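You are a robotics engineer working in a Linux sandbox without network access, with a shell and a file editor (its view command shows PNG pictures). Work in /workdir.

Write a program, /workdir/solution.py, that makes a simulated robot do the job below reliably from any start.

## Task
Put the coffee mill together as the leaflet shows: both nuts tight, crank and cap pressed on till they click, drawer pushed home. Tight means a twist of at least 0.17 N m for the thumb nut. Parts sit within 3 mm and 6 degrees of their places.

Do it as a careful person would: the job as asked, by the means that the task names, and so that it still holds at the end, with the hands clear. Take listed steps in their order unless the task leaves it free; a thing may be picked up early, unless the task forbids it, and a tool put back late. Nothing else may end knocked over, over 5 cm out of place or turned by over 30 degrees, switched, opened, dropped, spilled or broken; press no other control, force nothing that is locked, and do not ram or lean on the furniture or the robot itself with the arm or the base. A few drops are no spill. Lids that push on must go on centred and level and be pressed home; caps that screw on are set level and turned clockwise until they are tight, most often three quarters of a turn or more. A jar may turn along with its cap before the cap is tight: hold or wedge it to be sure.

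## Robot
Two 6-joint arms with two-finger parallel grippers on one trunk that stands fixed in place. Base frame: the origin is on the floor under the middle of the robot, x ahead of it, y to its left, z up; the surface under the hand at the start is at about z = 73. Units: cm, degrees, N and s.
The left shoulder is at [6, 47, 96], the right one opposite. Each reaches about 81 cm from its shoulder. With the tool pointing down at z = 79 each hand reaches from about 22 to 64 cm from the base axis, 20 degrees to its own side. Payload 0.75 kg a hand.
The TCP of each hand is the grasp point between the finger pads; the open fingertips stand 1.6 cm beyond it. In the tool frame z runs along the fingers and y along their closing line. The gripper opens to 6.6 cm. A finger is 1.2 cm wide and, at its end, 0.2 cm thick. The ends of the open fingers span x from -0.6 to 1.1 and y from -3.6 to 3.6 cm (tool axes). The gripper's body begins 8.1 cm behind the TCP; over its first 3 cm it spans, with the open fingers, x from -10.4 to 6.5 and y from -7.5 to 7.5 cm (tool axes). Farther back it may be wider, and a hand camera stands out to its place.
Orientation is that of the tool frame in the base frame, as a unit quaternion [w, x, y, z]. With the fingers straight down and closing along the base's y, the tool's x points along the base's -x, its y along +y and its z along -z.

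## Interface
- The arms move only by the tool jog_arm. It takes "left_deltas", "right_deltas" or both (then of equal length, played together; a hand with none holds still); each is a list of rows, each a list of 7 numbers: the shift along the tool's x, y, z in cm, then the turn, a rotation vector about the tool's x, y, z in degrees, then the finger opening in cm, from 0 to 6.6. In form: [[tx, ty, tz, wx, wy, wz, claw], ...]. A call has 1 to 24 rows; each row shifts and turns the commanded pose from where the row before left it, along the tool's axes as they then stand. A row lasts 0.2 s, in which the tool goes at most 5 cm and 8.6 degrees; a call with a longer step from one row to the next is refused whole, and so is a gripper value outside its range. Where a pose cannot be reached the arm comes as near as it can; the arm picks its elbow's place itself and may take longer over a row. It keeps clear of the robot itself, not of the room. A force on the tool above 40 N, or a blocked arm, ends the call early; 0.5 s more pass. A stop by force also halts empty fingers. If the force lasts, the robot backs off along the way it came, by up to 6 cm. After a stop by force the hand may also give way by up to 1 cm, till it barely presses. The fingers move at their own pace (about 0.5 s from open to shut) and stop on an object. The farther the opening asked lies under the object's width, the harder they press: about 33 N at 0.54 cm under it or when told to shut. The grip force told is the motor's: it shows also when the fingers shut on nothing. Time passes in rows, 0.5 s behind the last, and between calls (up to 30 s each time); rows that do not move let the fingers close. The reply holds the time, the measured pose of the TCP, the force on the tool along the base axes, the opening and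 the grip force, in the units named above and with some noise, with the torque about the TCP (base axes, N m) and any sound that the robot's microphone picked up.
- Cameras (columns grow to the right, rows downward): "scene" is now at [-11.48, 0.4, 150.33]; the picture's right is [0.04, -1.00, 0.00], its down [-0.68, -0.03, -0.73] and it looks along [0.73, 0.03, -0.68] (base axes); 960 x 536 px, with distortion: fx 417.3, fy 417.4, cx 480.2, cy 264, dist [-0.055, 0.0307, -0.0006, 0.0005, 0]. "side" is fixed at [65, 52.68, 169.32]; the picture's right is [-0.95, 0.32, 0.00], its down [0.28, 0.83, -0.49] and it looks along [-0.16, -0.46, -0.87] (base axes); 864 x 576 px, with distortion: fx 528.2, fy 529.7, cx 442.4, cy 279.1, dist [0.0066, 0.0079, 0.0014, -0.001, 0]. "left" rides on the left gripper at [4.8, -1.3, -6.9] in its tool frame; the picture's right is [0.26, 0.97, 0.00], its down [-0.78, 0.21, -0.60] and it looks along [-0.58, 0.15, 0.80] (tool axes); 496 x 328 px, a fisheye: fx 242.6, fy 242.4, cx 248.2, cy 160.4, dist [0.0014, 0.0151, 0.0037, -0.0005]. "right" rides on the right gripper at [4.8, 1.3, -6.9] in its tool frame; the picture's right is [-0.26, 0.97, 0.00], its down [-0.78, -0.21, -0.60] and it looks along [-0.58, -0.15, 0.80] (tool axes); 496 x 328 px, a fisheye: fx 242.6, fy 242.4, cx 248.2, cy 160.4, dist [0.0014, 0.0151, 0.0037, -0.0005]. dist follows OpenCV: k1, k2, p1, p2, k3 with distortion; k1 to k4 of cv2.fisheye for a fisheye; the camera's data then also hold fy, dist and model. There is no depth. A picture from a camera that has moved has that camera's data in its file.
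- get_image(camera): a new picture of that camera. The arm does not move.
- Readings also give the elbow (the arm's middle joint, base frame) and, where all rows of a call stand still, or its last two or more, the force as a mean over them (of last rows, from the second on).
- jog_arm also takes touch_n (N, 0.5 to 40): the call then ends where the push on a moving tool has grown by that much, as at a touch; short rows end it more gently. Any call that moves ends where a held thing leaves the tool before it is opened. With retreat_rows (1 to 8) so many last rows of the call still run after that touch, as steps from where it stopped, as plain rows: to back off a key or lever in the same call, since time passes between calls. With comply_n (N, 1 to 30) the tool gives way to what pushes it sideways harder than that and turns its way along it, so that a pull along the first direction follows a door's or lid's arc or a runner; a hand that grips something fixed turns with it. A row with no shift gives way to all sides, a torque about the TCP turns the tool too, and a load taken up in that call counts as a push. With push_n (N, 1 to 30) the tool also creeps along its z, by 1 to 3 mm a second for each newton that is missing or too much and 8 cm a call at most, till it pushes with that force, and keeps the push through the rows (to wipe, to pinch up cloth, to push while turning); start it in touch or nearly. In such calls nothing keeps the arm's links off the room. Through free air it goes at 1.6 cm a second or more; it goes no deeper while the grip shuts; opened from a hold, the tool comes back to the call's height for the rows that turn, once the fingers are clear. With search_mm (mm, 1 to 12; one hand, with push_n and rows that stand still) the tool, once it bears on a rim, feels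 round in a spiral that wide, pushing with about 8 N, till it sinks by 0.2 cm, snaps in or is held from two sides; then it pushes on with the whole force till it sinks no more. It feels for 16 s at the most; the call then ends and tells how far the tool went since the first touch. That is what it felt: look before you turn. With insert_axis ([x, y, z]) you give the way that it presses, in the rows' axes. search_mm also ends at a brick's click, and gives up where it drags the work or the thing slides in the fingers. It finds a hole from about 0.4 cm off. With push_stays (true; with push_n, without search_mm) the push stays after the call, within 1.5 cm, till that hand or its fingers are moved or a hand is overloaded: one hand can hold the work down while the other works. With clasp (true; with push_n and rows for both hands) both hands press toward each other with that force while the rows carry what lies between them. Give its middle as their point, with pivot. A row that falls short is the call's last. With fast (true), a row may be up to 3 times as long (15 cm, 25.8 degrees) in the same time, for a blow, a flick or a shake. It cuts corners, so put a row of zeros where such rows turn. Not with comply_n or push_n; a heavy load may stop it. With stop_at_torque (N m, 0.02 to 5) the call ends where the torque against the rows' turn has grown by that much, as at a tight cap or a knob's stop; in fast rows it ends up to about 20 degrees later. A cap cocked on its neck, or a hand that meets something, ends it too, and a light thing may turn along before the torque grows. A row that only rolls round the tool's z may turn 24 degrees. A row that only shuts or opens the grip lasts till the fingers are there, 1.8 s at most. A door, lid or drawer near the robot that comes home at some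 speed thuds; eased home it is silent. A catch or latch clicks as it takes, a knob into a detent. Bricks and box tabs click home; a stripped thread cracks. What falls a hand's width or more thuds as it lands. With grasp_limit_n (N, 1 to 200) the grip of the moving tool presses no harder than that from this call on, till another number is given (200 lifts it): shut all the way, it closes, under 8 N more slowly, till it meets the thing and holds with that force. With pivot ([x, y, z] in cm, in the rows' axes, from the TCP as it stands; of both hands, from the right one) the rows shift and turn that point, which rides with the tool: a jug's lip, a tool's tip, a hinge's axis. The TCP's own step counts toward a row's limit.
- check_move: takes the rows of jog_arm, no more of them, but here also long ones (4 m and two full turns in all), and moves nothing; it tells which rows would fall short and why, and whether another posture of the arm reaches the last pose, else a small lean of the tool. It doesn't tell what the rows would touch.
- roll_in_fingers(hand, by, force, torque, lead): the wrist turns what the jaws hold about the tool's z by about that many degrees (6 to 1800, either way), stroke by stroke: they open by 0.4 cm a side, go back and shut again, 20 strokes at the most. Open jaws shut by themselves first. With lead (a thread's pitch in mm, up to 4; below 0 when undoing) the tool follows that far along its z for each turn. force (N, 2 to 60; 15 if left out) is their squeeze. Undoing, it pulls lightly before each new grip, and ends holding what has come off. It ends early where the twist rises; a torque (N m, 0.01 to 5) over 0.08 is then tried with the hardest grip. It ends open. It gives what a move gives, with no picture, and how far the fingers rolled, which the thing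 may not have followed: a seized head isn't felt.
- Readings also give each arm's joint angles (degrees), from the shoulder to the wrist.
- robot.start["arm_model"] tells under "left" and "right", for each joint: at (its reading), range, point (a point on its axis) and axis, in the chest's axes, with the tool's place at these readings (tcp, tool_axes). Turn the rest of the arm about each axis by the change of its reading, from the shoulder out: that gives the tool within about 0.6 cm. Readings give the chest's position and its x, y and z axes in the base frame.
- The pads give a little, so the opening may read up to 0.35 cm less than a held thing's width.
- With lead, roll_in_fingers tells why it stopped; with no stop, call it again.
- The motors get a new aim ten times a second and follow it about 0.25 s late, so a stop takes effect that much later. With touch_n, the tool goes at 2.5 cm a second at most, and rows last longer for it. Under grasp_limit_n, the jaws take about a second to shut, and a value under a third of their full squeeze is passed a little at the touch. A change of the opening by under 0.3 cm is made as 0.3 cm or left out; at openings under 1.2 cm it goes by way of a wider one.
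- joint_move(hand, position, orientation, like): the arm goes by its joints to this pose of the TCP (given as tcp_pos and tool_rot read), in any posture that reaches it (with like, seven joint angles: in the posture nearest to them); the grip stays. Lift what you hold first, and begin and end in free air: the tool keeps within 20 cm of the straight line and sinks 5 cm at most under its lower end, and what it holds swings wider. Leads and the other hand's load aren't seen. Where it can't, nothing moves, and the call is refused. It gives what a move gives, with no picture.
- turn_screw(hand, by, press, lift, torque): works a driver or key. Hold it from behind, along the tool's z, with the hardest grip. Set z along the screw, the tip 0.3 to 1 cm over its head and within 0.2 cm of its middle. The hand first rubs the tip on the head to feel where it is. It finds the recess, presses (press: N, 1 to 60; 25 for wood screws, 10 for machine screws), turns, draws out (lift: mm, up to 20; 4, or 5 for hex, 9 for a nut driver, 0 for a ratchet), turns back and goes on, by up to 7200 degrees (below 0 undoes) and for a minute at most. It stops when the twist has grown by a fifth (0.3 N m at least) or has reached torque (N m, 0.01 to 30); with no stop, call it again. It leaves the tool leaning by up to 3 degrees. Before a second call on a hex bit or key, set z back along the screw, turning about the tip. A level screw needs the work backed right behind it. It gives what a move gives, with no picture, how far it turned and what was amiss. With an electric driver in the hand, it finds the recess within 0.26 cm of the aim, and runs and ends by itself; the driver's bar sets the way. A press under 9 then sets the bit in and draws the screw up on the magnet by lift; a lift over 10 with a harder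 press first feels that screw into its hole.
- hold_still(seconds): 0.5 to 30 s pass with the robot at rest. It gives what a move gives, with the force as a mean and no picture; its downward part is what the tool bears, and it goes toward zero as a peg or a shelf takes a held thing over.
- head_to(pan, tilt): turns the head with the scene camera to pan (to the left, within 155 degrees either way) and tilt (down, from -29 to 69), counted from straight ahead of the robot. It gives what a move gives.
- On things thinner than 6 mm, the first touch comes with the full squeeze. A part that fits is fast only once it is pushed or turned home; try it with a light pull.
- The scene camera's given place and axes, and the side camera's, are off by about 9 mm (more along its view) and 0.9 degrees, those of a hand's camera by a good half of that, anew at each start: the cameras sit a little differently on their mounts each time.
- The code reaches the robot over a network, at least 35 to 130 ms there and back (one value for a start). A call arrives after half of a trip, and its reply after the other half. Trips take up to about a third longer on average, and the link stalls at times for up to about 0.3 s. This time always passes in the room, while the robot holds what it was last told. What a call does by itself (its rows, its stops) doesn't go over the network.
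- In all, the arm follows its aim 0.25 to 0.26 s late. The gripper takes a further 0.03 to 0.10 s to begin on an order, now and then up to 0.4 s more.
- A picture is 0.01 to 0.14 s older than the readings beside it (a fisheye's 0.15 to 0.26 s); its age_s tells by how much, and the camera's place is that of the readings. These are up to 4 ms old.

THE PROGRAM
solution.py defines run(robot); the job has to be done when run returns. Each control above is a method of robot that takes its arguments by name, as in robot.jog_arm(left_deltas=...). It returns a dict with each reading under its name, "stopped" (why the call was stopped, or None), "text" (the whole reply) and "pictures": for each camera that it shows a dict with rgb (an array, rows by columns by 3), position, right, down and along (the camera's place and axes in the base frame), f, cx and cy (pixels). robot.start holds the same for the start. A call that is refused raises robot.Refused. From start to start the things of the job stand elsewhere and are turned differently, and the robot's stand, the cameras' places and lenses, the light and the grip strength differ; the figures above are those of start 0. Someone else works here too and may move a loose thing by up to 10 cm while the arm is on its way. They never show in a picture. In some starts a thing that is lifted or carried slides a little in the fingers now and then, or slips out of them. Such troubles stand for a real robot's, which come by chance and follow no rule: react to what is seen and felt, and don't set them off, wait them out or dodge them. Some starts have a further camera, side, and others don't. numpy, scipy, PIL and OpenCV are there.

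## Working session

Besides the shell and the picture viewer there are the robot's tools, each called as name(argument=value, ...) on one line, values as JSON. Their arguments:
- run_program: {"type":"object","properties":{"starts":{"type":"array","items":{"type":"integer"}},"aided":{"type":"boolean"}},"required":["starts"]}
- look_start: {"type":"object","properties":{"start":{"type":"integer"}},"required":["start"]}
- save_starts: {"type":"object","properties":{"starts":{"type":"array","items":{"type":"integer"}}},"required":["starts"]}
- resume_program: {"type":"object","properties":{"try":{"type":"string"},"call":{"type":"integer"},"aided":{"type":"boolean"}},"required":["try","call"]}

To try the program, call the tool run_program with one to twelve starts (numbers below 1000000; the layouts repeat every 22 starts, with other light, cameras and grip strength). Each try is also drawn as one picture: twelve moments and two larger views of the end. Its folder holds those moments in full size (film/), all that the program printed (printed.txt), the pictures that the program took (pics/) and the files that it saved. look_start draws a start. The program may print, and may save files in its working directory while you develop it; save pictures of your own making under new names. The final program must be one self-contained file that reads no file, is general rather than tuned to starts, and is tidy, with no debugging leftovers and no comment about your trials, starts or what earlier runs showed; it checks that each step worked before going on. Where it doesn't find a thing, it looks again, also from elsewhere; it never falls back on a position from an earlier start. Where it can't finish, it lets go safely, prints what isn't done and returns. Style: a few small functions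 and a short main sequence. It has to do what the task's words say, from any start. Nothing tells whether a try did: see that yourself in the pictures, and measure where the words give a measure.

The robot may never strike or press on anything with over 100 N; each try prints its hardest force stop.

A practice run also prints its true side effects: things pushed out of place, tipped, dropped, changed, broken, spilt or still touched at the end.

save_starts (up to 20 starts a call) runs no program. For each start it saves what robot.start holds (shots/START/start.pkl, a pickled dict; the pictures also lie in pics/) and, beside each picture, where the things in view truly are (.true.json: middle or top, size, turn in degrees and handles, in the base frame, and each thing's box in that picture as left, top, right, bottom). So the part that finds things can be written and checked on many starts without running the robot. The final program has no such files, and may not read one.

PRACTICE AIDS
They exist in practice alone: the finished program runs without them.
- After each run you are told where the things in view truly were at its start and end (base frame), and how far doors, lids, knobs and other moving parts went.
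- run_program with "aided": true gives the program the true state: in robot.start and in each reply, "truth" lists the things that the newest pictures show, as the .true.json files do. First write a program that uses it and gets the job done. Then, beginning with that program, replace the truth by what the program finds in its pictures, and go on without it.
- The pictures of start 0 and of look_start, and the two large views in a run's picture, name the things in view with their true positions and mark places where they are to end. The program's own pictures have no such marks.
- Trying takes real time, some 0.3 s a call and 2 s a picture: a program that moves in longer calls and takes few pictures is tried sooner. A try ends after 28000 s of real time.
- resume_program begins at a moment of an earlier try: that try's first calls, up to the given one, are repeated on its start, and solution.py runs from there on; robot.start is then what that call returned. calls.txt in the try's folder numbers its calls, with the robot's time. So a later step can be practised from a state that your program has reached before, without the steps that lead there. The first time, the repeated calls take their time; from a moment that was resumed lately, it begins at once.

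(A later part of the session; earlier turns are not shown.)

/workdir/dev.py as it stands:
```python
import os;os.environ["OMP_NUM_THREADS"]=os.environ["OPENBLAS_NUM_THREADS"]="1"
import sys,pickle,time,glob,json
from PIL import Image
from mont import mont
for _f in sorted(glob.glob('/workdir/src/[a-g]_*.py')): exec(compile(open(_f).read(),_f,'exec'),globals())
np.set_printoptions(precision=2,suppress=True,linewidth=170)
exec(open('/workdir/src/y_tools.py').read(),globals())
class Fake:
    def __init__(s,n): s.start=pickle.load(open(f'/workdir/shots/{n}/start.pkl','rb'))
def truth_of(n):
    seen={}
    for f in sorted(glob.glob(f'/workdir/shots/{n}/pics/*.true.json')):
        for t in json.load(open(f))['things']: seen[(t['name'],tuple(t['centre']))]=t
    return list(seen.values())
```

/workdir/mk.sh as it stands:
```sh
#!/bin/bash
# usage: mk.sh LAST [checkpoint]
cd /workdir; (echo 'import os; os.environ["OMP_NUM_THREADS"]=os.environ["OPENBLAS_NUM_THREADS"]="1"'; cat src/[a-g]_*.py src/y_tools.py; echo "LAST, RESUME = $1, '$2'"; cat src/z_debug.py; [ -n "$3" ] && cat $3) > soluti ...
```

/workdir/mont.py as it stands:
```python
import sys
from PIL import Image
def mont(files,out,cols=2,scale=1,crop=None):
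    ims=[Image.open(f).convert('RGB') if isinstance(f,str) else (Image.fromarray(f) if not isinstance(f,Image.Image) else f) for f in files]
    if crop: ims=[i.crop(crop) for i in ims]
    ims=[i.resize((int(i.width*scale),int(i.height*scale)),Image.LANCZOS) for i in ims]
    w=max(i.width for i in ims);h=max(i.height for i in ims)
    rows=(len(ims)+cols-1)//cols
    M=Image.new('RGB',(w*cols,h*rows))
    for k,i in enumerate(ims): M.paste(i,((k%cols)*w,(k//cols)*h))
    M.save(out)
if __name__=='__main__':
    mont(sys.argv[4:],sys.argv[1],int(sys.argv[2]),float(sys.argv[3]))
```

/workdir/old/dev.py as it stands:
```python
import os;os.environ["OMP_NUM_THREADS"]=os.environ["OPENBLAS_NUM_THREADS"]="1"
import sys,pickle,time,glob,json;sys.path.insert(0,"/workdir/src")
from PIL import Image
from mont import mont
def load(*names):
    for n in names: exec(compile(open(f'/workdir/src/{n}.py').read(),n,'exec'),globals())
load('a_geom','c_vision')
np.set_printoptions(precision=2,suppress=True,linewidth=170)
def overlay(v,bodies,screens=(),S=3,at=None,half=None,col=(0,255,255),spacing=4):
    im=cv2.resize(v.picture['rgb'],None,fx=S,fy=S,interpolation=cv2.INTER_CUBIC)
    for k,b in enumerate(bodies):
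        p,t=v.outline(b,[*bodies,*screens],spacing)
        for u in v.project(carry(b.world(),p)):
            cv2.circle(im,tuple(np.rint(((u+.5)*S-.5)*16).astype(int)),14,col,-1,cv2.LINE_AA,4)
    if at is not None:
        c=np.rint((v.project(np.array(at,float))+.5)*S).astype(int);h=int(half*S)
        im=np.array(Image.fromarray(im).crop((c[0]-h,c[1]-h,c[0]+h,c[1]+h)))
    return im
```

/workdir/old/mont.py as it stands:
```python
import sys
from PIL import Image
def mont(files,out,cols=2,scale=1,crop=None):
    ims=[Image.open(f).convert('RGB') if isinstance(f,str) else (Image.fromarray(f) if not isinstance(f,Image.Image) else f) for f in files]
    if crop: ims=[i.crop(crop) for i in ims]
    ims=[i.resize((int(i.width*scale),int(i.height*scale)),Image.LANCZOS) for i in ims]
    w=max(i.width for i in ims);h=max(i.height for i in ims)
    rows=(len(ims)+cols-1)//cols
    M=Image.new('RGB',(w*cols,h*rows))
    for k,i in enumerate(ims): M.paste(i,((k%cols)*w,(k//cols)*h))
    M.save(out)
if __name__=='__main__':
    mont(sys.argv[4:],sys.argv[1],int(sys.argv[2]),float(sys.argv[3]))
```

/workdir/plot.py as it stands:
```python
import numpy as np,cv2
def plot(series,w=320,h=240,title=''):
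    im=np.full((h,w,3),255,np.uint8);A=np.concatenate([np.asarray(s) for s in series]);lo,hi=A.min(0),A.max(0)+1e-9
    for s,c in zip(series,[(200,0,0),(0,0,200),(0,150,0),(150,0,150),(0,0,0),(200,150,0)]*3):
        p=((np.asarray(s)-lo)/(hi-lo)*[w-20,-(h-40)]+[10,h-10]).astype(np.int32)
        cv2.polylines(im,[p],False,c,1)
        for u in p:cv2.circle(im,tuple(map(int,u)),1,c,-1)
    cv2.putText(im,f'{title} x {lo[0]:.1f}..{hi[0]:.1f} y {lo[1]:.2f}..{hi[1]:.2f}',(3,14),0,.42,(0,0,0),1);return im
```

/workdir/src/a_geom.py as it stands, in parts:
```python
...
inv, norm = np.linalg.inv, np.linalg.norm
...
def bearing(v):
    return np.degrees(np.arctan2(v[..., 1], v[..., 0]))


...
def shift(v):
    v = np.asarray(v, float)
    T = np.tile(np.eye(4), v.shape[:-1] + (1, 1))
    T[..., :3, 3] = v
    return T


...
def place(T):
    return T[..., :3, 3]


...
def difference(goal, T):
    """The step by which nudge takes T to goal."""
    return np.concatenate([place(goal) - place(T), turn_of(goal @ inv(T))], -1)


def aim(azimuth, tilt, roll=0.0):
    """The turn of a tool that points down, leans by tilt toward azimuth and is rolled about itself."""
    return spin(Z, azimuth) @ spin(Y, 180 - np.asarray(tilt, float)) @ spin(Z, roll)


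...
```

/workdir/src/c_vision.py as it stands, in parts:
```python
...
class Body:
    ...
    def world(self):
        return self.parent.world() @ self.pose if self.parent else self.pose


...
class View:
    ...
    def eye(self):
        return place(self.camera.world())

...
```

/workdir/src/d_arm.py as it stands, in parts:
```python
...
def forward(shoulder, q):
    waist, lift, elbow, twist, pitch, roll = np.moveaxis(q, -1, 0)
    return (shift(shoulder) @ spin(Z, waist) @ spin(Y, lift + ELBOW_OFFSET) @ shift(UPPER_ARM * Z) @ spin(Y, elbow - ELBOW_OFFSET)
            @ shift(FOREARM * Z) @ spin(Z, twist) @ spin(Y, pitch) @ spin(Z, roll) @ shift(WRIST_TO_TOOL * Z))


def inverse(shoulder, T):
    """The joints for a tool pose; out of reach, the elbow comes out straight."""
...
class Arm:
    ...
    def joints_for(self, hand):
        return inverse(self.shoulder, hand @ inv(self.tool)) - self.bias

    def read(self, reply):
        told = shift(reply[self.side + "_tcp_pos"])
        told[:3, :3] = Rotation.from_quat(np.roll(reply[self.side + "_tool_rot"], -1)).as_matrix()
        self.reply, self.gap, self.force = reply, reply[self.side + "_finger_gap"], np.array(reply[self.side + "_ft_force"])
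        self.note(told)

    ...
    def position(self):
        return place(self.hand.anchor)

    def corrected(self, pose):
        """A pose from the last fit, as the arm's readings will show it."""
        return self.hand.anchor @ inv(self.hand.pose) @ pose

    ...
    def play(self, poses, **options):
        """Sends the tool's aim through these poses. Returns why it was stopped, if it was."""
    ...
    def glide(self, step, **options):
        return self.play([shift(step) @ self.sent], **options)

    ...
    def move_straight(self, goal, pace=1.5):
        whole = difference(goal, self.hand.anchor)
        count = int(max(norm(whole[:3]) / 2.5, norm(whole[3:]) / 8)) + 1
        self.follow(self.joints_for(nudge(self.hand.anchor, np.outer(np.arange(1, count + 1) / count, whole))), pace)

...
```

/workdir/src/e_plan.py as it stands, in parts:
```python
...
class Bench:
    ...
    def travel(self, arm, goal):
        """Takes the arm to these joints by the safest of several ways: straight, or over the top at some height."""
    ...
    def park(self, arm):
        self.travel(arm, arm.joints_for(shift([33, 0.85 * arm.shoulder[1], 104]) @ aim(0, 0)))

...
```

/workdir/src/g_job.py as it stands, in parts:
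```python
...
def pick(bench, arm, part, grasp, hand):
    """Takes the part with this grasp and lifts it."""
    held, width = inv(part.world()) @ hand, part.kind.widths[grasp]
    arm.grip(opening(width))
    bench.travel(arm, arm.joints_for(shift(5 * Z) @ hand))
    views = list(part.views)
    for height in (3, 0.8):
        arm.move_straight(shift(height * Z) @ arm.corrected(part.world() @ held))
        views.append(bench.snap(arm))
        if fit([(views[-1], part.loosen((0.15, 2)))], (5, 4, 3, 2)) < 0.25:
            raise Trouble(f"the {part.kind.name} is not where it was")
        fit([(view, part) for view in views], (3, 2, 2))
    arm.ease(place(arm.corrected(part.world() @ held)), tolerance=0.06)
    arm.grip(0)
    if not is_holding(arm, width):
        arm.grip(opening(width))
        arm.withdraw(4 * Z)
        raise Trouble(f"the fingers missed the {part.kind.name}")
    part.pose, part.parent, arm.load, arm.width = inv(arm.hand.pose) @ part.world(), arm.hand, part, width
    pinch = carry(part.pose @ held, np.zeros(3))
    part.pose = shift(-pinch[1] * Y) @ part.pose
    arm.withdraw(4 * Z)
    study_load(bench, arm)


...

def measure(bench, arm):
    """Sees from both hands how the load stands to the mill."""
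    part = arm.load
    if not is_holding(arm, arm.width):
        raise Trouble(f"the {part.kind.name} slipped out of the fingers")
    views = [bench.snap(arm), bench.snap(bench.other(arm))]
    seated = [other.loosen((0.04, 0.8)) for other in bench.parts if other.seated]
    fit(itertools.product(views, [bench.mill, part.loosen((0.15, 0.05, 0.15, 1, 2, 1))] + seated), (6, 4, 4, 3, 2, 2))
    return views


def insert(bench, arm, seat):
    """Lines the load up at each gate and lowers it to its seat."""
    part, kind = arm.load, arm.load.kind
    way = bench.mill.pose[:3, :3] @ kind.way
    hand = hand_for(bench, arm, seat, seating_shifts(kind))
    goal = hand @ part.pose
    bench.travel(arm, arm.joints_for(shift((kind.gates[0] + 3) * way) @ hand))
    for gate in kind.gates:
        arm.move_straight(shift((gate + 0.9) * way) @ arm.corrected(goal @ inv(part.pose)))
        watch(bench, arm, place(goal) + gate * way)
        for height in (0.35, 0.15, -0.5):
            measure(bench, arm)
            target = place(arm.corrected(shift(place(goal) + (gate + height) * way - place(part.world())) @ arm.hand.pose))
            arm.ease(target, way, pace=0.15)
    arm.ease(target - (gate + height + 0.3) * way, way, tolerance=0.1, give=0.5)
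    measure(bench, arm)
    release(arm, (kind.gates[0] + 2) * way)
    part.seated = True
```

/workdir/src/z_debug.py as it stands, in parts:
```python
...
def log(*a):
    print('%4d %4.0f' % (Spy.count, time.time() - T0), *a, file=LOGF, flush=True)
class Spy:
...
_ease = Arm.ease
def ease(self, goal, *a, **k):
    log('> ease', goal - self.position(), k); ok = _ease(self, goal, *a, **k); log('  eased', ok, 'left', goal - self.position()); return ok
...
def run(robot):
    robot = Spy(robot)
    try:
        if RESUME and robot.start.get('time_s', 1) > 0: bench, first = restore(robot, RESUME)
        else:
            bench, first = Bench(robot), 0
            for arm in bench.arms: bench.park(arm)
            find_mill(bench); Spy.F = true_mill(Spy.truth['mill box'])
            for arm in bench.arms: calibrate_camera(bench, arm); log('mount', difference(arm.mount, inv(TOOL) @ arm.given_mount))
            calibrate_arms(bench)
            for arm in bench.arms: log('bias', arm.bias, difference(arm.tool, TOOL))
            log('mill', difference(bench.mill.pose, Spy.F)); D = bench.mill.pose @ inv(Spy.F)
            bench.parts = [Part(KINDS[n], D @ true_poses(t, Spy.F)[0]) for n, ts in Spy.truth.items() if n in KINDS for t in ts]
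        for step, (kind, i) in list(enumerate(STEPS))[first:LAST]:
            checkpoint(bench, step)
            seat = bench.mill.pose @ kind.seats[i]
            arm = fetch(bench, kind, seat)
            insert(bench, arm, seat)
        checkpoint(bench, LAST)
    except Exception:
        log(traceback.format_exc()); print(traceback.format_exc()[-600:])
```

View /workdir/runs/013_start4/film.png

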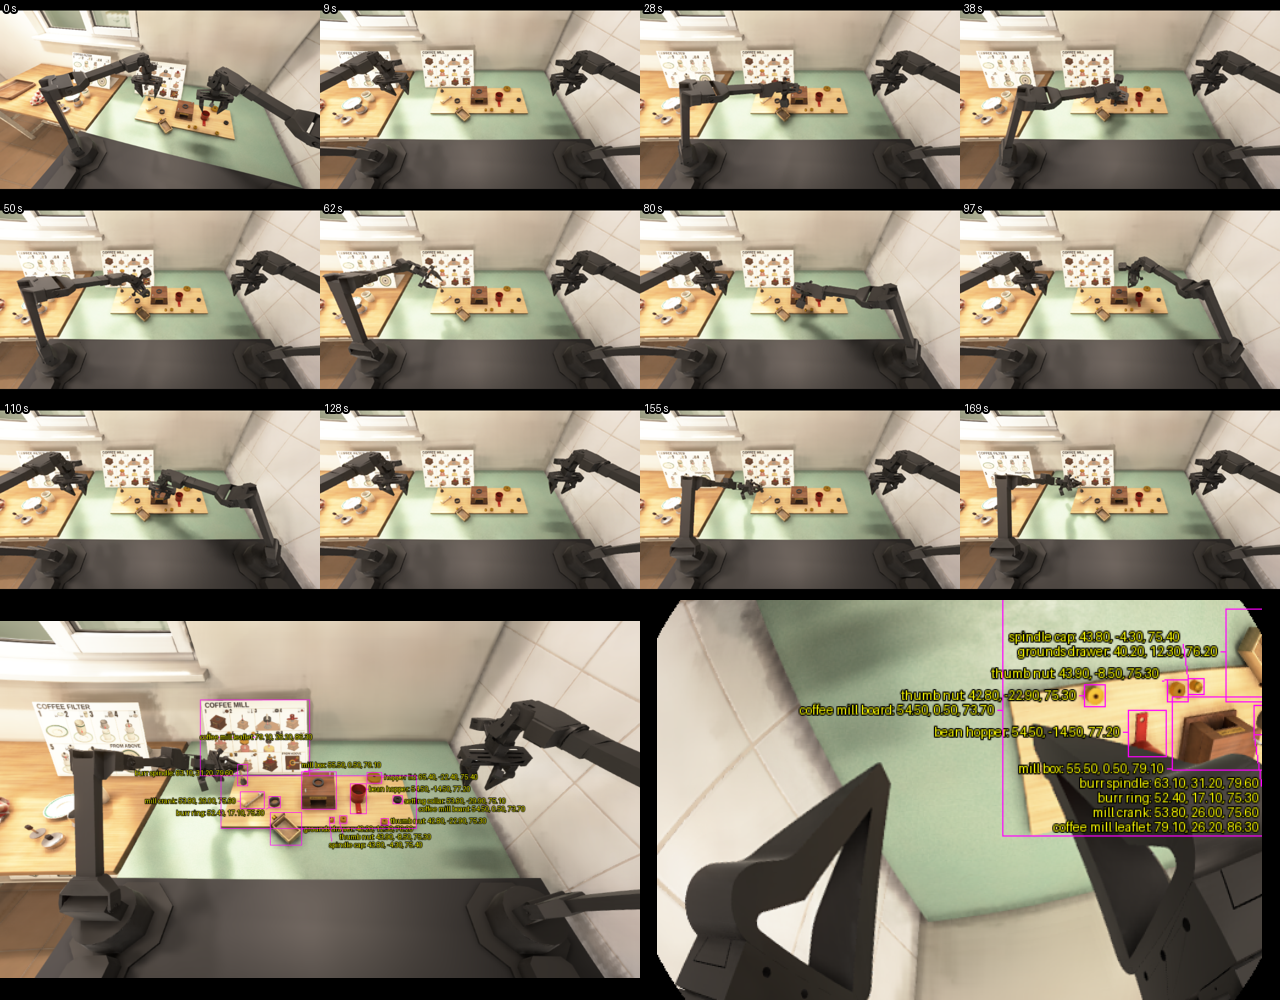

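```bash
cd /workdir && cat > t_id.py <<'E'
from dev import *
def J(sh,q):
    T=forward(sh,q);d=np.stack([difference(forward(sh,q+.01*e),T)/.01 for e in np.eye(6)],-1);return np.r_[d[:3]*.573,d[3:]]
def told(r,side):
    T=shift(r[side+'_tcp_pos']);T[:3,:3]=Rotation.from_quat(np.roll(r[side+'_tool_rot'],-1)).as_matrix();return T
if __name__=='__main__':
  sh=np.array([6,-47,96.]);D=pickle.load(open('runs/012_start4/log.pkl','rb'));q0=None
  for e in D[:6]+D[52:]:
    r=e['last'];q=inverse(sh,told(r,'right'));qc=inverse(sh,e['cmd']);tau=J(sh,q).T@np.r_[r['right_ft_force'],r['right_torque']]
    if q0 is None:q0=q
    print(e['tag'],'q',q-q0,'lag',qc-q,'tau',tau,'pos',r['right_tcp_pos'])
E
python3 t_id.py
```

```text
go q [0. 0. 0. 0. 0. 0.] lag [ 0.02 -0.16  0.9  -0.27 -0.58  0.19] tau [ 0.06 -0.95  0.62 -0.04  0.88 -0.04] pos [55.59, 0.63, 92.34]
tiny q [ 0.    0.    0.01 -0.   -0.02  0.  ] lag [ 0.02 -0.16  0.88 -0.27 -0.56  0.19] tau [ 0.97 -0.7   0.87  0.14  1.01 -0.  ] pos [55.59, 0.63, 92.33]
tiny q [ 0.02  0.03 -0.01 -0.11  0.    0.24] lag [ 0.   -0.19  0.89 -0.16 -0.58 -0.05] tau [-0.   -0.78  0.75 -0.06  0.94 -0.04] pos [55.59, 0.63, 92.31]
tiny q [ 0.01  0.05 -0.03 -0.1   0.    0.23] lag [ 0.01 -0.21  0.91 -0.17 -0.58 -0.04] tau [ 0.11 -1.68  0.09 -0.04  0.65 -0.04] pos [55.6, 0.63, 92.3]
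tiny q [ 0.01  0.06 -0.02 -0.1  -0.01  0.23] lag [ 0.01 -0.21  0.9  -0.17 -0.56 -0.04] tau [ 0.88 -0.84  0.6   0.11  0.82 -0.03] pos [55.6, 0.63, 92.29]
rad q [ 0.02  0.04  0.02 -0.11 -0.04  0.24] lag [-0.   -0.06  0.6  -0.16 -0.41 -0.05] tau [-0.13 -0.6   0.55 -0.11  0.71 -0.07] pos [55.59, 0.63, 92.28]
lat q [ 0.1   0.69  0.63 -0.14 -0.37  0.21] lag [-0.08 -0.84  0.25 -0.13 -0.2  -0.02] tau [ 0.26  0.87 -0.14 -0.05 -0.39 -0.07] pos [55.4, 0.57, 91.13]
z q [ 0.08  0.69  0.62 -0.13 -0.36  0.19] lag [-0.06 -0.79  0.36 -0.15 -0.37  0.01] tau [ 0.68  0.99 -0.07  0.02 -0.38 -0.06] pos [55.41, 0.56, 91.14]
z q [ 0.08  0.68  0.61 -0.13 -0.34  0.19] lag [-0.06 -0.73  0.46 -0.15 -0.53  0.01] tau [-0.15  0.53  0.34 -0.04  0.17 -0.  ] pos [55.41, 0.56, 91.15]
z q [ 0.13  0.65  0.7  -0.31 -0.51  0.45] lag [-0.11 -0.64  0.47  0.03 -0.51 -0.24] tau [ 0.83  0.59  0.1   0.11  0.   -0.02] pos [55.41, 0.58, 91.16]
z q [ 0.09  0.7   0.89 -0.16 -0.93  0.29] lag [-0.07 -0.64  0.38 -0.12 -0.24 -0.08] tau [ 0.53 -0.83 -2.5   0.   -1.6  -0.08] pos [55.44, 0.6, 91.06]
z q [ 0.07  0.66  0.98 -0.04 -1.12  0.2 ] lag [-0.05 -0.55  0.38 -0.25 -0.19  0.02] tau [ 0.21 -1.08 -2.65 -0.01 -1.66 -0.03] pos [55.46, 0.61, 91.08]
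z q [ 0.07  0.66  0.98 -0.04 -1.12  0.2 ] lag [-0.05 -0.49  0.47 -0.26 -0.34  0.02] tau [-0.36 -1.16 -2.44 -0.13 -1.44 -0.04] pos [55.46, 0.61, 91.08]
z q [ 0.07  0.65  1.42 -0.05 -1.56  0.22] lag [-0.05 -0.43  0.12 -0.24 -0.05  0.01] tau [ 0.51 -0.36 -2.09  0.02 -1.42 -0.03] pos [55.42, 0.58, 90.86]
z q [ 0.07  0.68  1.33 -0.05 -1.5   0.22] lag [-0.05 -0.4   0.3  -0.25 -0.26  0.01] tau [ 0.43 -1.   -2.3   0.01 -1.4  -0.04] pos [55.43, 0.59, 90.88]
z q [ 0.07  0.7   1.3  -0.05 -1.48  0.2 ] lag [-0.05 -0.37  0.42 -0.26 -0.42  0.03] tau [ 0.11 -0.87 -2.02 -0.03 -1.22 -0.03] pos [55.44, 0.59, 90.88]
z q [ 0.06  0.66  1.75 -0.05 -1.9   0.21] lag [-0.04 -0.27  0.06 -0.26 -0.14  0.03] tau [ 0.51 -1.48 -2.78  0.06 -1.62 -0.03] pos [55.4, 0.55, 90.68]
z q [ 0.07  0.63  1.83 -0.11 -2.09  0.2 ] lag [-0.05 -0.19  0.06 -0.21 -0.1   0.04] tau [ 0.69 -0.91 -2.04  0.09 -1.19 -0.02] pos [55.42, 0.56, 90.7]
z q [ 0.07  0.67  1.76 -0.1  -2.06  0.2 ] lag [-0.05 -0.17  0.22 -0.21 -0.28  0.05] tau [ 0.6  -1.48 -2.33  0.05 -1.27 -0.03] pos [55.43, 0.57, 90.7]
bob q [ 0.02  0.07  1.81  0.15 -2.19 -0.08] lag [-0.    0.44  0.17 -0.47 -0.14  0.33] tau [ 0.36 -1.73 -1.07  0.03 -0.23 -0.03] pos [55.48, 0.62, 91.42]
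bob q [ 0.03  0.24  1.13  0.09 -1.78 -0.05] lag [-0.01  0.27  0.85 -0.41 -0.56  0.3 ] tau [ 0.03 -2.54 -1.85  0.02 -0.63  0.01] pos [55.58, 0.7, 91.63]
bob q [ 0.03  0.11  1.49  0.16 -1.92 -0.09] lag [-0.01  0.39  0.49 -0.48 -0.42  0.34] tau [ 0.46 -2.08 -2.    0.09 -0.86  0.  ] pos [55.51, 0.65, 91.54]
bob q [ 0.01  0.22  0.81  0.11 -1.45 -0.08] lag [ 0.01  0.29  1.17 -0.43 -0.89  0.33] tau [ 0.03 -2.14 -1.78  0.01 -0.67  0.01] pos [55.61, 0.71, 91.81]
bob q [-0.01  0.42  0.7   0.13 -1.54 -0.11] lag [ 0.03  0.08  1.29 -0.45 -0.8   0.36] tau [ 0.18 -2.3  -1.94 -0.01 -0.75 -0.02] pos [55.66, 0.73, 91.67]
bob q [-0.01  0.38  1.1   0.07 -1.62 -0.03] lag [ 0.03  0.12  0.89 -0.39 -0.72  0.28] tau [ 0.79 -2.42 -2.33  0.13 -1.    0.  ] pos [55.58, 0.64, 91.44]
bob q [-0.05  0.43  0.72  0.25 -1.47 -0.23] lag [ 0.07  0.08  1.26 -0.57 -0.87  0.48] tau [ 0.33 -2.52 -2.16  0.04 -0.86 -0.01] pos [55.66, 0.69, 91.63]
bob q [-0.04  0.49  0.46  0.18 -1.36 -0.17] lag [ 0.06  0.02  1.53 -0.5  -0.97  0.43] tau [ 0.01 -2.27 -1.63 -0.01 -0.5  -0.  ] pos [55.71, 0.73, 91.73]
bob2 q [-0.04  0.56  0.54  0.24 -1.41 -0.2 ] lag [ 0.06 -0.05  1.44 -0.56 -0.92  0.45] tau [-0.33 -2.69 -2.12 -0.05 -0.78  0.02] pos [55.68, 0.73, 91.6]
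bob2 q [-0.03  0.5   0.75  0.06 -1.52 -0.09] lag [ 0.05  0.01  1.24 -0.38 -0.81  0.34] tau [ 0.12 -1.25 -1.31  0.01 -0.55  0.01] pos [55.67, 0.68, 91.54]
bob2 q [ 0.01  0.69  0.66 -0.04 -1.34  0.05] lag [ 0.01 -0.18  1.33 -0.28 -0.99  0.2 ] tau [ 0.11 -0.6   1.02  0.    1.04 -0.02] pos [55.63, 0.68, 91.34]
bob2 q [-0.01  0.69  0.66  0.03 -1.22  0.04] lag [ 0.03 -0.19  1.32 -0.35 -1.12  0.21] tau [-0.12 -1.2  -0.24 -0.03  0.26 -0.01] pos [55.61, 0.65, 91.3]
bob2 q [-0.01  0.73  0.59  0.03 -1.18  0.04] lag [ 0.03 -0.22  1.39 -0.35 -1.15  0.21] tau [-0.26 -0.94 -0.1  -0.    0.29  0.02] pos [55.62, 0.66, 91.3]
bob2 q [ 0.02  0.74  0.62 -0.14 -1.34  0.28] lag [-0.   -0.24  1.36 -0.18 -1.   -0.03] tau [-0.72 -1.95 -1.73 -0.03 -0.67  0.09] pos [55.64, 0.68, 91.3]
bob2 q [-0.    0.68  0.75 -0.04 -1.3   0.2 ] lag [ 0.02 -0.18  1.24 -0.28 -1.03  0.05] tau [-0.5  -1.63  0.19 -0.05  0.73  0.01] pos [55.61, 0.64, 91.27]
bob2 q [-0.03  0.69  0.75  0.12 -1.21 -0.04] lag [ 0.05 -0.19  1.23 -0.44 -1.13  0.29] tau [ 0.49 -1.5   0.52  0.14  0.9   0.05] pos [55.59, 0.62, 91.23]
rot q [-0.04  0.88  0.71  0.08 -1.07  0.02] lag [ 0.06 -0.32  1.13 -0.39 -1.07  0.23] tau [-0.45  0.99  3.79 -0.01  2.58  0.06] pos [55.58, 0.58, 91.01]
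rot q [-0.06  1.01  0.34  0.18 -0.73 -0.06] lag [ 0.08 -0.39  1.35 -0.48 -1.21  0.3 ] tau [-0.11  0.9   3.7   0.05  2.54  0.04] pos [55.61, 0.6, 91.05]
rot q [-0.04  0.96  0.45  0.09 -0.9   0.01] lag [ 0.06 -0.29  1.09 -0.38 -0.86  0.21] tau [0.79 0.98 3.46 0.2  2.33 0.04] pos [55.61, 0.61, 91.06]
rot q [-0.03  0.96  0.44  0.07 -0.88  0.04] lag [ 0.04 -0.23  0.95 -0.36 -0.68  0.18] tau [0.47 0.99 3.31 0.2  2.2  0.09] pos [55.6, 0.62, 91.07]
rot q [-0.02  0.97  0.41  0.09 -0.5   0.07] lag [ 0.04 -0.19  0.83 -0.37 -0.87  0.14] tau [0.39 0.86 3.23 0.1  2.19 0.03] pos [55.53, 0.56, 90.98]
rot q [ 0.01  1.03  0.27 -0.11 -0.37  0.22] lag [ 0.01 -0.19  0.82 -0.16 -0.8  -0.02] tau [-0.01  0.36  2.76  0.03  1.94  0.01] pos [55.54, 0.57, 90.99]
rot q [ 0.01  1.03  0.27 -0.11 -0.37  0.22] lag [ 0.01 -0.14  0.67 -0.15 -0.61 -0.02] tau [-0.27  0.72  2.71 -0.05  1.82 -0.01] pos [55.54, 0.57, 90.99]
rot q [ 0.    1.21 -0.5  -0.13  0.5   0.25] lag [ 0.01 -0.26  1.28 -0.12 -1.28 -0.07] tau [-0.13  0.95  3.62 -0.04  2.52 -0.  ] pos [55.58, 0.58, 91.15]
```

```bash
cd /workdir && cat > x1.py <<'E'
def run(robot):
    robot=Spy(robot);b=Bench(robot);a=b.arms[1];out=[]
    for arm in b.arms:b.park(arm)
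    def step(tag,dq,rows=1):
        qc=inverse(a.shoulder,a.sent)+dq;a.play([forward(a.shoulder,qc)]*rows);out.append((tag,qc,a.q.copy(),place(a.told)))
    E=np.eye(6)
    for P,t in(([55.5,0.5,95],42),([50,-25,87],40)):
        T=shift(P)@aim(bearing(P-a.shoulder),t);b.travel(a,a.joints_for(shift(3*Z)@T));a.move_straight(T)
        step('start',0*E[0]);step('mid',-.6*E[2]-.3*E[1])
        for j,d,n in((4,.15,9),(3,.15,7),(0,.05,10)):
            for s in(1,-1):
                for k in range(n+(s<0)*4):step(f'j{j}',s*d*E[j])
        for k in range(14):step('j1',.08*E[1])
    pickle.dump(out,open('log.pkl','wb'))
E
./mk.sh 3 "" x1.py
```

```text
1237 solution.py
```

run_program(starts=[4])

```text
start 4: the program ran to its end; ended at 151 s after 167 calls; force stops 0; side effects: none; picture: runs/014_start4/film.png
truly, at the start (base frame, cm): burr spindle middle [63.1, 30.9, 79.5], turned -25.0 degrees; burr ring middle [52.4, 17.1, 75.3], turned 165.0 degrees; bean hopper middle [54.5, -14.5, 77.2], turned 0.0 degrees; hopper lid middle [65.4, -22.4, 75.4], turned 101.0 degrees; setting collar middle [53.6, -29.9, 75.1], turned -69.0 degrees; grounds drawer middle [40.2, 12.3, 76.2], turned 136.0 degrees; thumb nut middle [43.9, -8.5, 75.3], turned -15.0 degrees; thumb nut middle [42.8, -22.9, 75.3], turned 58.0 degrees; mill crank middle [53.8, 26.0, 75.6], turned 140.0 degrees; spindle cap middle [43.8, -4.3, 75.4], turned -162.0 degrees; mill box middle [55.5, 0.5, 79.1], turned -90.0 degrees; coffee mill board middle [54.5, 0.5, 73.7], turned -90.0 degrees
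truly, at the end (base frame, cm): burr spindle middle [63.1, 30.9, 79.5], turned -25.0 degrees; burr ring middle [52.4, 17.1, 75.3], turned 165.0 degrees; bean hopper middle [54.5, -14.5, 77.2], turned 0.0 degrees; hopper lid middle [65.4, -22.4, 75.4], turned 101.0 degrees; setting collar middle [53.6, -29.9, 75.1], turned -69.0 degrees; grounds drawer middle [40.2, 12.3, 76.2], turned 136.0 degrees; thumb nut middle [43.9, -8.5, 75.3], turned -15.0 degrees; thumb nut middle [42.8, -22.9, 75.3], turned 58.0 degrees; mill crank middle [53.8, 26.0, 75.6], turned 140.0 degrees; spindle cap middle [43.8, -4.3, 75.4], turned -162.0 degrees; mill box middle [55.5, 0.5, 79.1], turned -90.0 degrees; coffee mill board middle [54.5, 0.5, 73.7], turned -90.0 degrees
```

```bash
cd /workdir && cat > t_x1.py <<'E'
from dev import *
from plot import plot
D=pickle.load(open(sys.argv[1]+'/log.pkl','rb'));n=len(D)//2;ims=[]
for H in(D[:n],D[n:]):
    qc=np.array([e[1] for e in H]);q=np.array([e[2] for e in H]);k=np.arange(n)
    for j in range(6):ims.append(plot([np.c_[k,qc[:,j]-q[0,j]],np.c_[k,q[:,j]-q[0,j]]],400,220,f'j{j}'))
mont(ims,'v/a.png',3)
E
python3 t_x1.py runs/014_start4
```

```text
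(no output)
```

View /workdir/v/a.png

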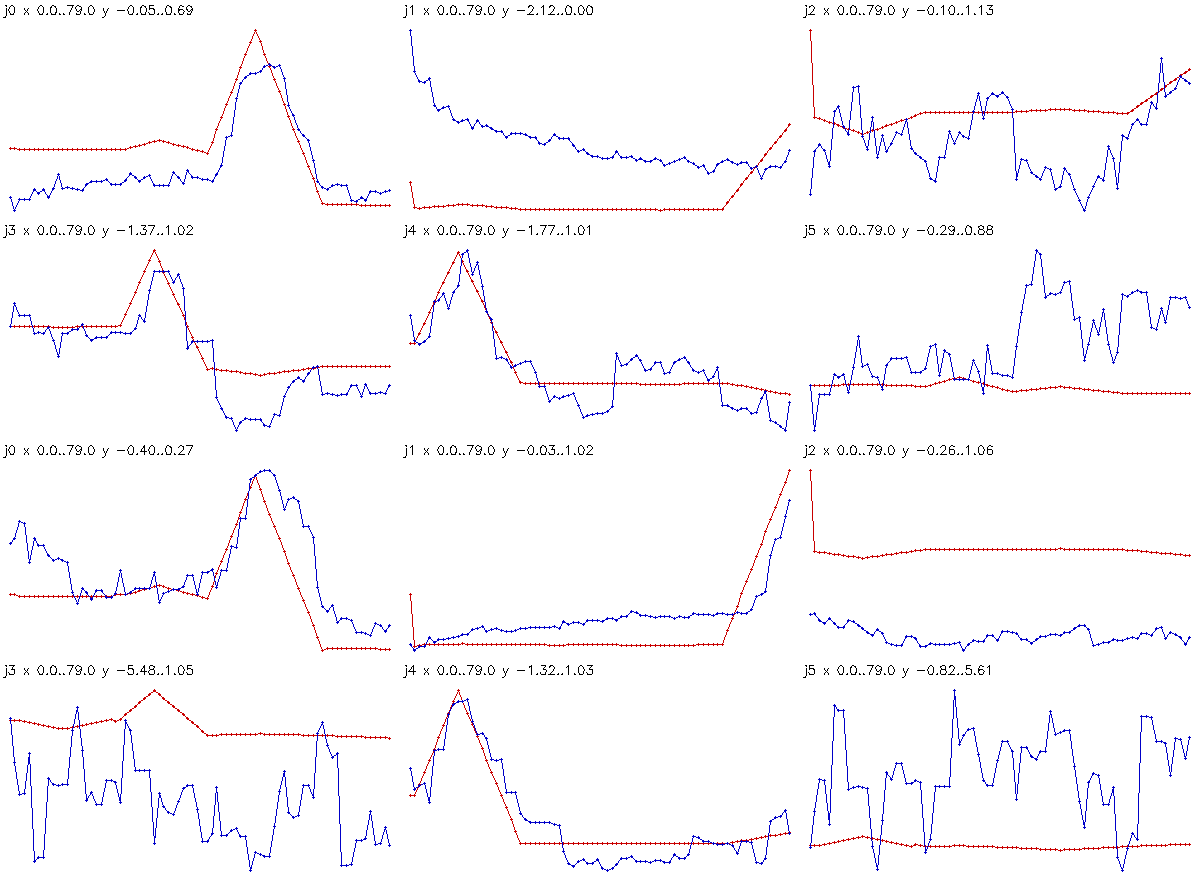

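```bash
cd /workdir && python3 - <<'E'
from t_id import *
sh=np.array([6,-47,96.]);D=pickle.load(open('runs/012_start4/log.pkl','rb'))
for e in D[52:66]+D[80:]:
    r=e['last'];q=inverse(sh,told(r,'right'));qr=np.delete(r['right_joint angles'],2)
    print(e['tag'],qr,q-qr,r['right_tool_rot'],r['right_tcp_pos'],r['right_elbow'])
E
```

```text
lat [44.1 47.1 54.4 -1.  37.4  1.6] [-0.   -0.08 -0.04  0.    0.02  0.07] [0.327, -0.343, 0.871, 0.13] [55.4, 0.57, 91.13] [24.7, -28.9, 112.1]
z [44.1 47.  54.4 -1.  37.4  1.6] [-0.02  0.02 -0.05  0.02  0.04  0.05] [0.327, -0.343, 0.871, 0.13] [55.41, 0.56, 91.14] [24.7, -28.9, 112.1]
z [44.1 47.  54.4 -1.  37.4  1.6] [-0.02  0.01 -0.06  0.02  0.05  0.05] [0.327, -0.343, 0.871, 0.13] [55.41, 0.56, 91.15] [24.7, -28.9, 112.1]
z [44.1 47.  54.4 -1.  37.3  1.6] [ 0.02 -0.02  0.03 -0.16 -0.02  0.31] [0.328, -0.342, 0.871, 0.13] [55.41, 0.58, 91.16] [24.7, -28.9, 112.1]
z [44.1 47.  54.6 -1.  36.9  1.6] [-0.01  0.03  0.02 -0.02 -0.03  0.15] [0.329, -0.342, 0.87, 0.131] [55.44, 0.6, 91.06] [24.7, -28.9, 112.1]
z [44.1 47.  54.6 -1.  36.8  1.6] [-0.04 -0.01  0.11  0.11 -0.13  0.06] [0.33, -0.342, 0.87, 0.132] [55.46, 0.61, 91.08] [24.7, -28.9, 112.1]
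z [44.1 47.  54.6 -1.  36.8  1.6] [-0.04 -0.01  0.11  0.11 -0.13  0.06] [0.33, -0.342, 0.87, 0.132] [55.46, 0.61, 91.08] [24.7, -28.9, 112.1]
z [44.1 47.  55.  -1.  36.4  1.7] [-0.03 -0.02  0.15  0.09 -0.16 -0.02] [0.33, -0.342, 0.87, 0.132] [55.42, 0.58, 90.86] [24.7, -28.9, 112.1]
z [44.1 47.  55.  -0.9 36.3  1.7] [-0.03  0.01  0.06 -0.01 -0.   -0.02] [0.33, -0.342, 0.87, 0.132] [55.43, 0.59, 90.88] [24.7, -28.9, 112.1]
z [44.1 47.  55.1 -0.9 36.2  1.7] [-0.04  0.03 -0.07  0.    0.12 -0.04] [0.33, -0.342, 0.87, 0.132] [55.44, 0.59, 90.88] [24.7, -28.9, 112.1]
z [44.1 47.  55.4 -0.9 35.9  1.7] [-0.04 -0.01  0.08 -0.01 -0.01 -0.03] [0.33, -0.342, 0.87, 0.132] [55.4, 0.55, 90.68] [24.7, -28.9, 112.1]
z [44.1 47.  55.5 -0.9 35.8  1.7] [-0.04 -0.04  0.07 -0.06 -0.09 -0.04] [0.331, -0.342, 0.869, 0.132] [55.42, 0.56, 90.7] [24.7, -28.9, 112.1]
z [44.1 47.  55.5 -0.9 35.7  1.7] [-0.04 -0.   -0.   -0.06  0.04 -0.04] [0.331, -0.342, 0.869, 0.132] [55.43, 0.57, 90.7] [24.7, -28.9, 112.1]
bob [44.1 46.4 55.5 -0.9 35.6  1.5] [-0.08 -0.    0.04  0.2   0.   -0.12] [0.336, -0.342, 0.867, 0.135] [55.48, 0.62, 91.42] [24.58, -28.98, 112.39]
bob2 [44.  47.1 54.3 -0.9 36.7  1.6] [-0.03 -0.08  0.19  0.17 -0.11 -0.18] [0.332, -0.342, 0.869, 0.133] [55.59, 0.62, 91.23] [24.7, -28.88, 112.09]
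rot [44.  47.3 54.3 -0.9 36.9  1.5] [-0.05 -0.1   0.14  0.13 -0.18 -0.02] [0.33, -0.342, 0.87, 0.132] [55.58, 0.58, 91.01] [24.79, -28.89, 112.01]
rot [44.  47.3 54.1 -0.9 37.1  1.5] [-0.07  0.04 -0.03  0.23 -0.04 -0.1 ] [0.329, -0.342, 0.87, 0.132] [55.61, 0.6, 91.05] [24.8, -28.91, 111.9]
rot [44.  47.4 54.  -0.9 37.1  1.5] [-0.04 -0.11  0.18  0.13 -0.2  -0.03] [0.33, -0.342, 0.87, 0.132] [55.61, 0.61, 91.06] [24.8, -28.91, 111.9]
rot [44.  47.4 54.  -0.9 37.1  1.5] [-0.03 -0.11  0.17  0.12 -0.19 -0.  ] [0.33, -0.342, 0.87, 0.132] [55.6, 0.62, 91.07] [24.8, -28.91, 111.9]
rot [44.  47.4 54.  -0.9 37.5  1.5] [-0.03 -0.1   0.14  0.13 -0.2   0.03] [0.327, -0.342, 0.871, 0.131] [55.53, 0.56, 90.98] [24.8, -28.91, 111.9]
rot [44.  47.4 53.9 -0.9 37.5  1.5] [ 0.01 -0.04  0.1  -0.07 -0.07  0.18] [0.327, -0.342, 0.871, 0.13] [55.54, 0.57, 90.99] [24.8, -28.91, 111.9]
rot [44.  47.4 53.9 -0.9 37.5  1.5] [ 0.01 -0.04  0.1  -0.07 -0.07  0.18] [0.327, -0.342, 0.871, 0.13] [55.54, 0.57, 90.99] [24.8, -28.91, 111.9]
rot [44.  47.5 53.4 -0.8 38.2  1.5] [-0.    0.04 -0.17 -0.19  0.1   0.22] [0.325, -0.342, 0.872, 0.129] [55.58, 0.58, 91.15] [24.8, -28.91, 111.9]
```

```bash
cd /workdir && python3 - <<'E'
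s=open('src/d_arm.py').read()
a=s.index('    def ease(')
s=s[:a]+'''    def ease(self, goal, way=Z, tolerance=0.1, pace=0.3, give=0.7):
        """Brings the hand to the point goal against `way`, steering by the readings in short steps.

        Returns False where it is held up so that its aim gets `give` cm ahead of it.
        """
        ahead = 0.0
        for _ in range(12 + int(2 * norm(goal - self.position()) / pace)):
            error = goal - self.position()
            left, aside = -error @ way, error - (error @ way) * way
            if left < 0.08 and (norm(aside) < tolerance or left < -0.12):
                break
            advance = np.clip(0.6 * left, 0.08, pace) if left > 0.08 + 1.5 * max(0, norm(aside) - tolerance) else 0
            stopped = self.glide(0.7 * aside - advance * way)
            ahead = max(0.0, ahead + advance - (left - (self.position() - goal) @ way))
            if stopped or ahead > give:
                return False
        return True
'''
open('src/d_arm.py','w').write(s)
s=open('src/g_job.py').read()
s=s.replace("held)), tolerance=0.06)","held)), tolerance=0.15)").replace("for height in (3, 0.8):","for height in (3, 1.1):")
s=s.replace('''        for height in (0.35, 0.15, -0.5):
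            measure(bench, arm)
            target = place(arm.corrected(shift(place(goal) + (gate + height) * way - place(part.world())) @ arm.hand.pose))
            arm.ease(target, way, pace=0.15)
    arm.ease(target - (gate + height + 0.3) * way, way, tolerance=0.1, give=0.5)
''','''        measure(bench, arm)
        target = place(arm.corrected(shift(place(goal) - place(part.world())) @ arm.hand.pose))
        arm.ease(target + (gate + 0.2) * way, way, tolerance=0.06)
        measure(bench, arm)
        target = place(arm.corrected(shift(place(goal) - place(part.world())) @ arm.hand.pose))
        if not arm.ease(target + (gate - 0.5) * way, way, tolerance=0.06, pace=0.2):
            measure(bench, arm)
            arm.play([arm.sent] * 3, push_n=8, search_mm=4, insert_axis=(-way @ arm.sent[:3, :3]).tolist())
            measure(bench, arm)
    arm.ease(target - 0.3 * way, way, give=0.5)
''')
open('src/g_job.py','w').write(s)
s=open('src/z_debug.py').read()
s=s.replace("        log(traceback.format_exc()); print(traceback.format_exc()[-600:])","        log(traceback.format_exc()); print(traceback.format_exc()[-150:])")
open('src/z_debug.py','w').write(s)
E
./mk.sh 3
```

```text
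1228 solution.py
```

run_program(starts=[2,6], aided=true)

```text
start 2: the program ran to its end; ended at 148 s after 77 calls; force stops 0; side effects: none; picture: runs/015_start2/film.png
truly, at the start (base frame, cm): burr spindle middle [66.4, 23.8, 79.5], turned 142.0 degrees; burr ring middle [52.8, 24.7, 75.3], turned 73.0 degrees; bean hopper middle [54.5, -14.5, 77.2], turned 0.0 degrees; hopper lid middle [67.0, -23.7, 75.4], turned 80.0 degrees; setting collar middle [42.4, -12.7, 75.1], turned -35.0 degrees; grounds drawer middle [39.8, 4.0, 76.1], turned -26.0 degrees; thumb nut middle [53.2, -27.4, 75.3], turned -16.0 degrees; thumb nut middle [62.3, -29.7, 75.3], turned -167.0 degrees; mill crank middle [55.3, 38.6, 74.6], turned -14.0 degrees; spindle cap middle [49.6, -9.0, 75.4], turned -130.0 degrees; mill box middle [55.5, 0.5, 79.1], turned -90.0 degrees; coffee mill board middle [54.5, 0.5, 73.7], turned -90.0 degrees
truly, at the end (base frame, cm): burr spindle middle [66.4, 23.8, 79.5], turned 142.0 degrees; burr ring middle [52.8, 24.7, 75.3], turned 73.0 degrees; bean hopper middle [54.5, -14.5, 77.2], turned 0.0 degrees; hopper lid middle [67.0, -23.7, 75.4], turned 80.0 degrees; setting collar middle [42.4, -12.7, 75.1], turned -35.0 degrees; grounds drawer middle [39.8, 4.0, 76.1], turned -26.0 degrees; thumb nut middle [53.2, -27.4, 75.3], turned -16.0 degrees; thumb nut middle [62.3, -29.7, 75.3], turned -167.0 degrees; mill crank middle [55.3, 38.6, 74.6], turned -14.0 degrees; spindle cap middle [49.6, -9.0, 75.4], turned -130.0 degrees; coffee mill leaflet middle [81.7, 18.9, 86.3], turned -87.0 degrees; mill box middle [55.5, 0.5, 79.1], turned -90.0 degrees; coffee mill board middle [54.5, 0.5, 73.7], turned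 -90.0 degrees
lution.py", line 961, in pick
    raise Trouble(f"the {part.kind.name} is not where it was")
<run_path>.Trouble: the burr spindle is not where it was

start 6: the program ran to its end; ended at 385 s after 262 calls; force stops 0; side effects: none; picture: runs/015_start6/film.png
truly, at the start (base frame, cm): burr spindle middle [61.7, 28.5, 79.5], turned 180.0 degrees; burr ring middle [42.0, 5.0, 75.3], turned 9.0 degrees; bean hopper middle [57.9, -13.9, 77.2], turned -6.0 degrees; hopper lid middle [64.5, -34.2, 75.4], turned -72.0 degrees; setting collar middle [40.4, -4.0, 74.4], turned -97.0 degrees; grounds drawer middle [53.1, 19.9, 76.4], turned 106.0 degrees; thumb nut middle [49.5, -26.2, 75.3], turned -137.0 degrees; thumb nut middle [65.3, -23.2, 75.3], turned 35.0 degrees; mill crank middle [53.7, 30.0, 76.1], turned 0.0 degrees; spindle cap middle [47.7, -15.9, 75.4], turned -110.0 degrees; mill box middle [55.5, 0.5, 79.1], turned -90.0 degrees; coffee mill board middle [54.5, 0.5, 73.7], turned -90.0 degrees
truly, at the end (base frame, cm): burr spindle middle [55.4, 0.5, 87.1], turned -133.0 degrees; burr ring middle [55.5, 0.5, 83.6], turned -72.0 degrees; bean hopper middle [55.6, 0.5, 84.8], turned -45.0 degrees; hopper lid middle [64.5, -34.2, 75.4], turned -72.0 degrees; setting collar middle [40.4, -4.0, 74.4], turned -97.0 degrees; grounds drawer middle [53.1, 19.9, 76.4], turned 106.0 degrees; thumb nut middle [49.5, -26.2, 75.3], turned -137.0 degrees; thumb nut middle [65.3, -23.2, 75.3], turned 35.0 degrees; mill crank middle [53.7, 30.0, 76.1], turned 0.0 degrees; spindle cap middle [47.7, -15.9, 75.4], turned -110.0 degrees; mill box middle [55.5, 0.5, 79.1], turned -90.0 degrees; coffee mill board middle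 [54.5, 0.5, 73.7], turned -90.0 degrees; coffee mill leaflet middle [82.1, 22.8, 86.3], turned -93.0 degrees
```

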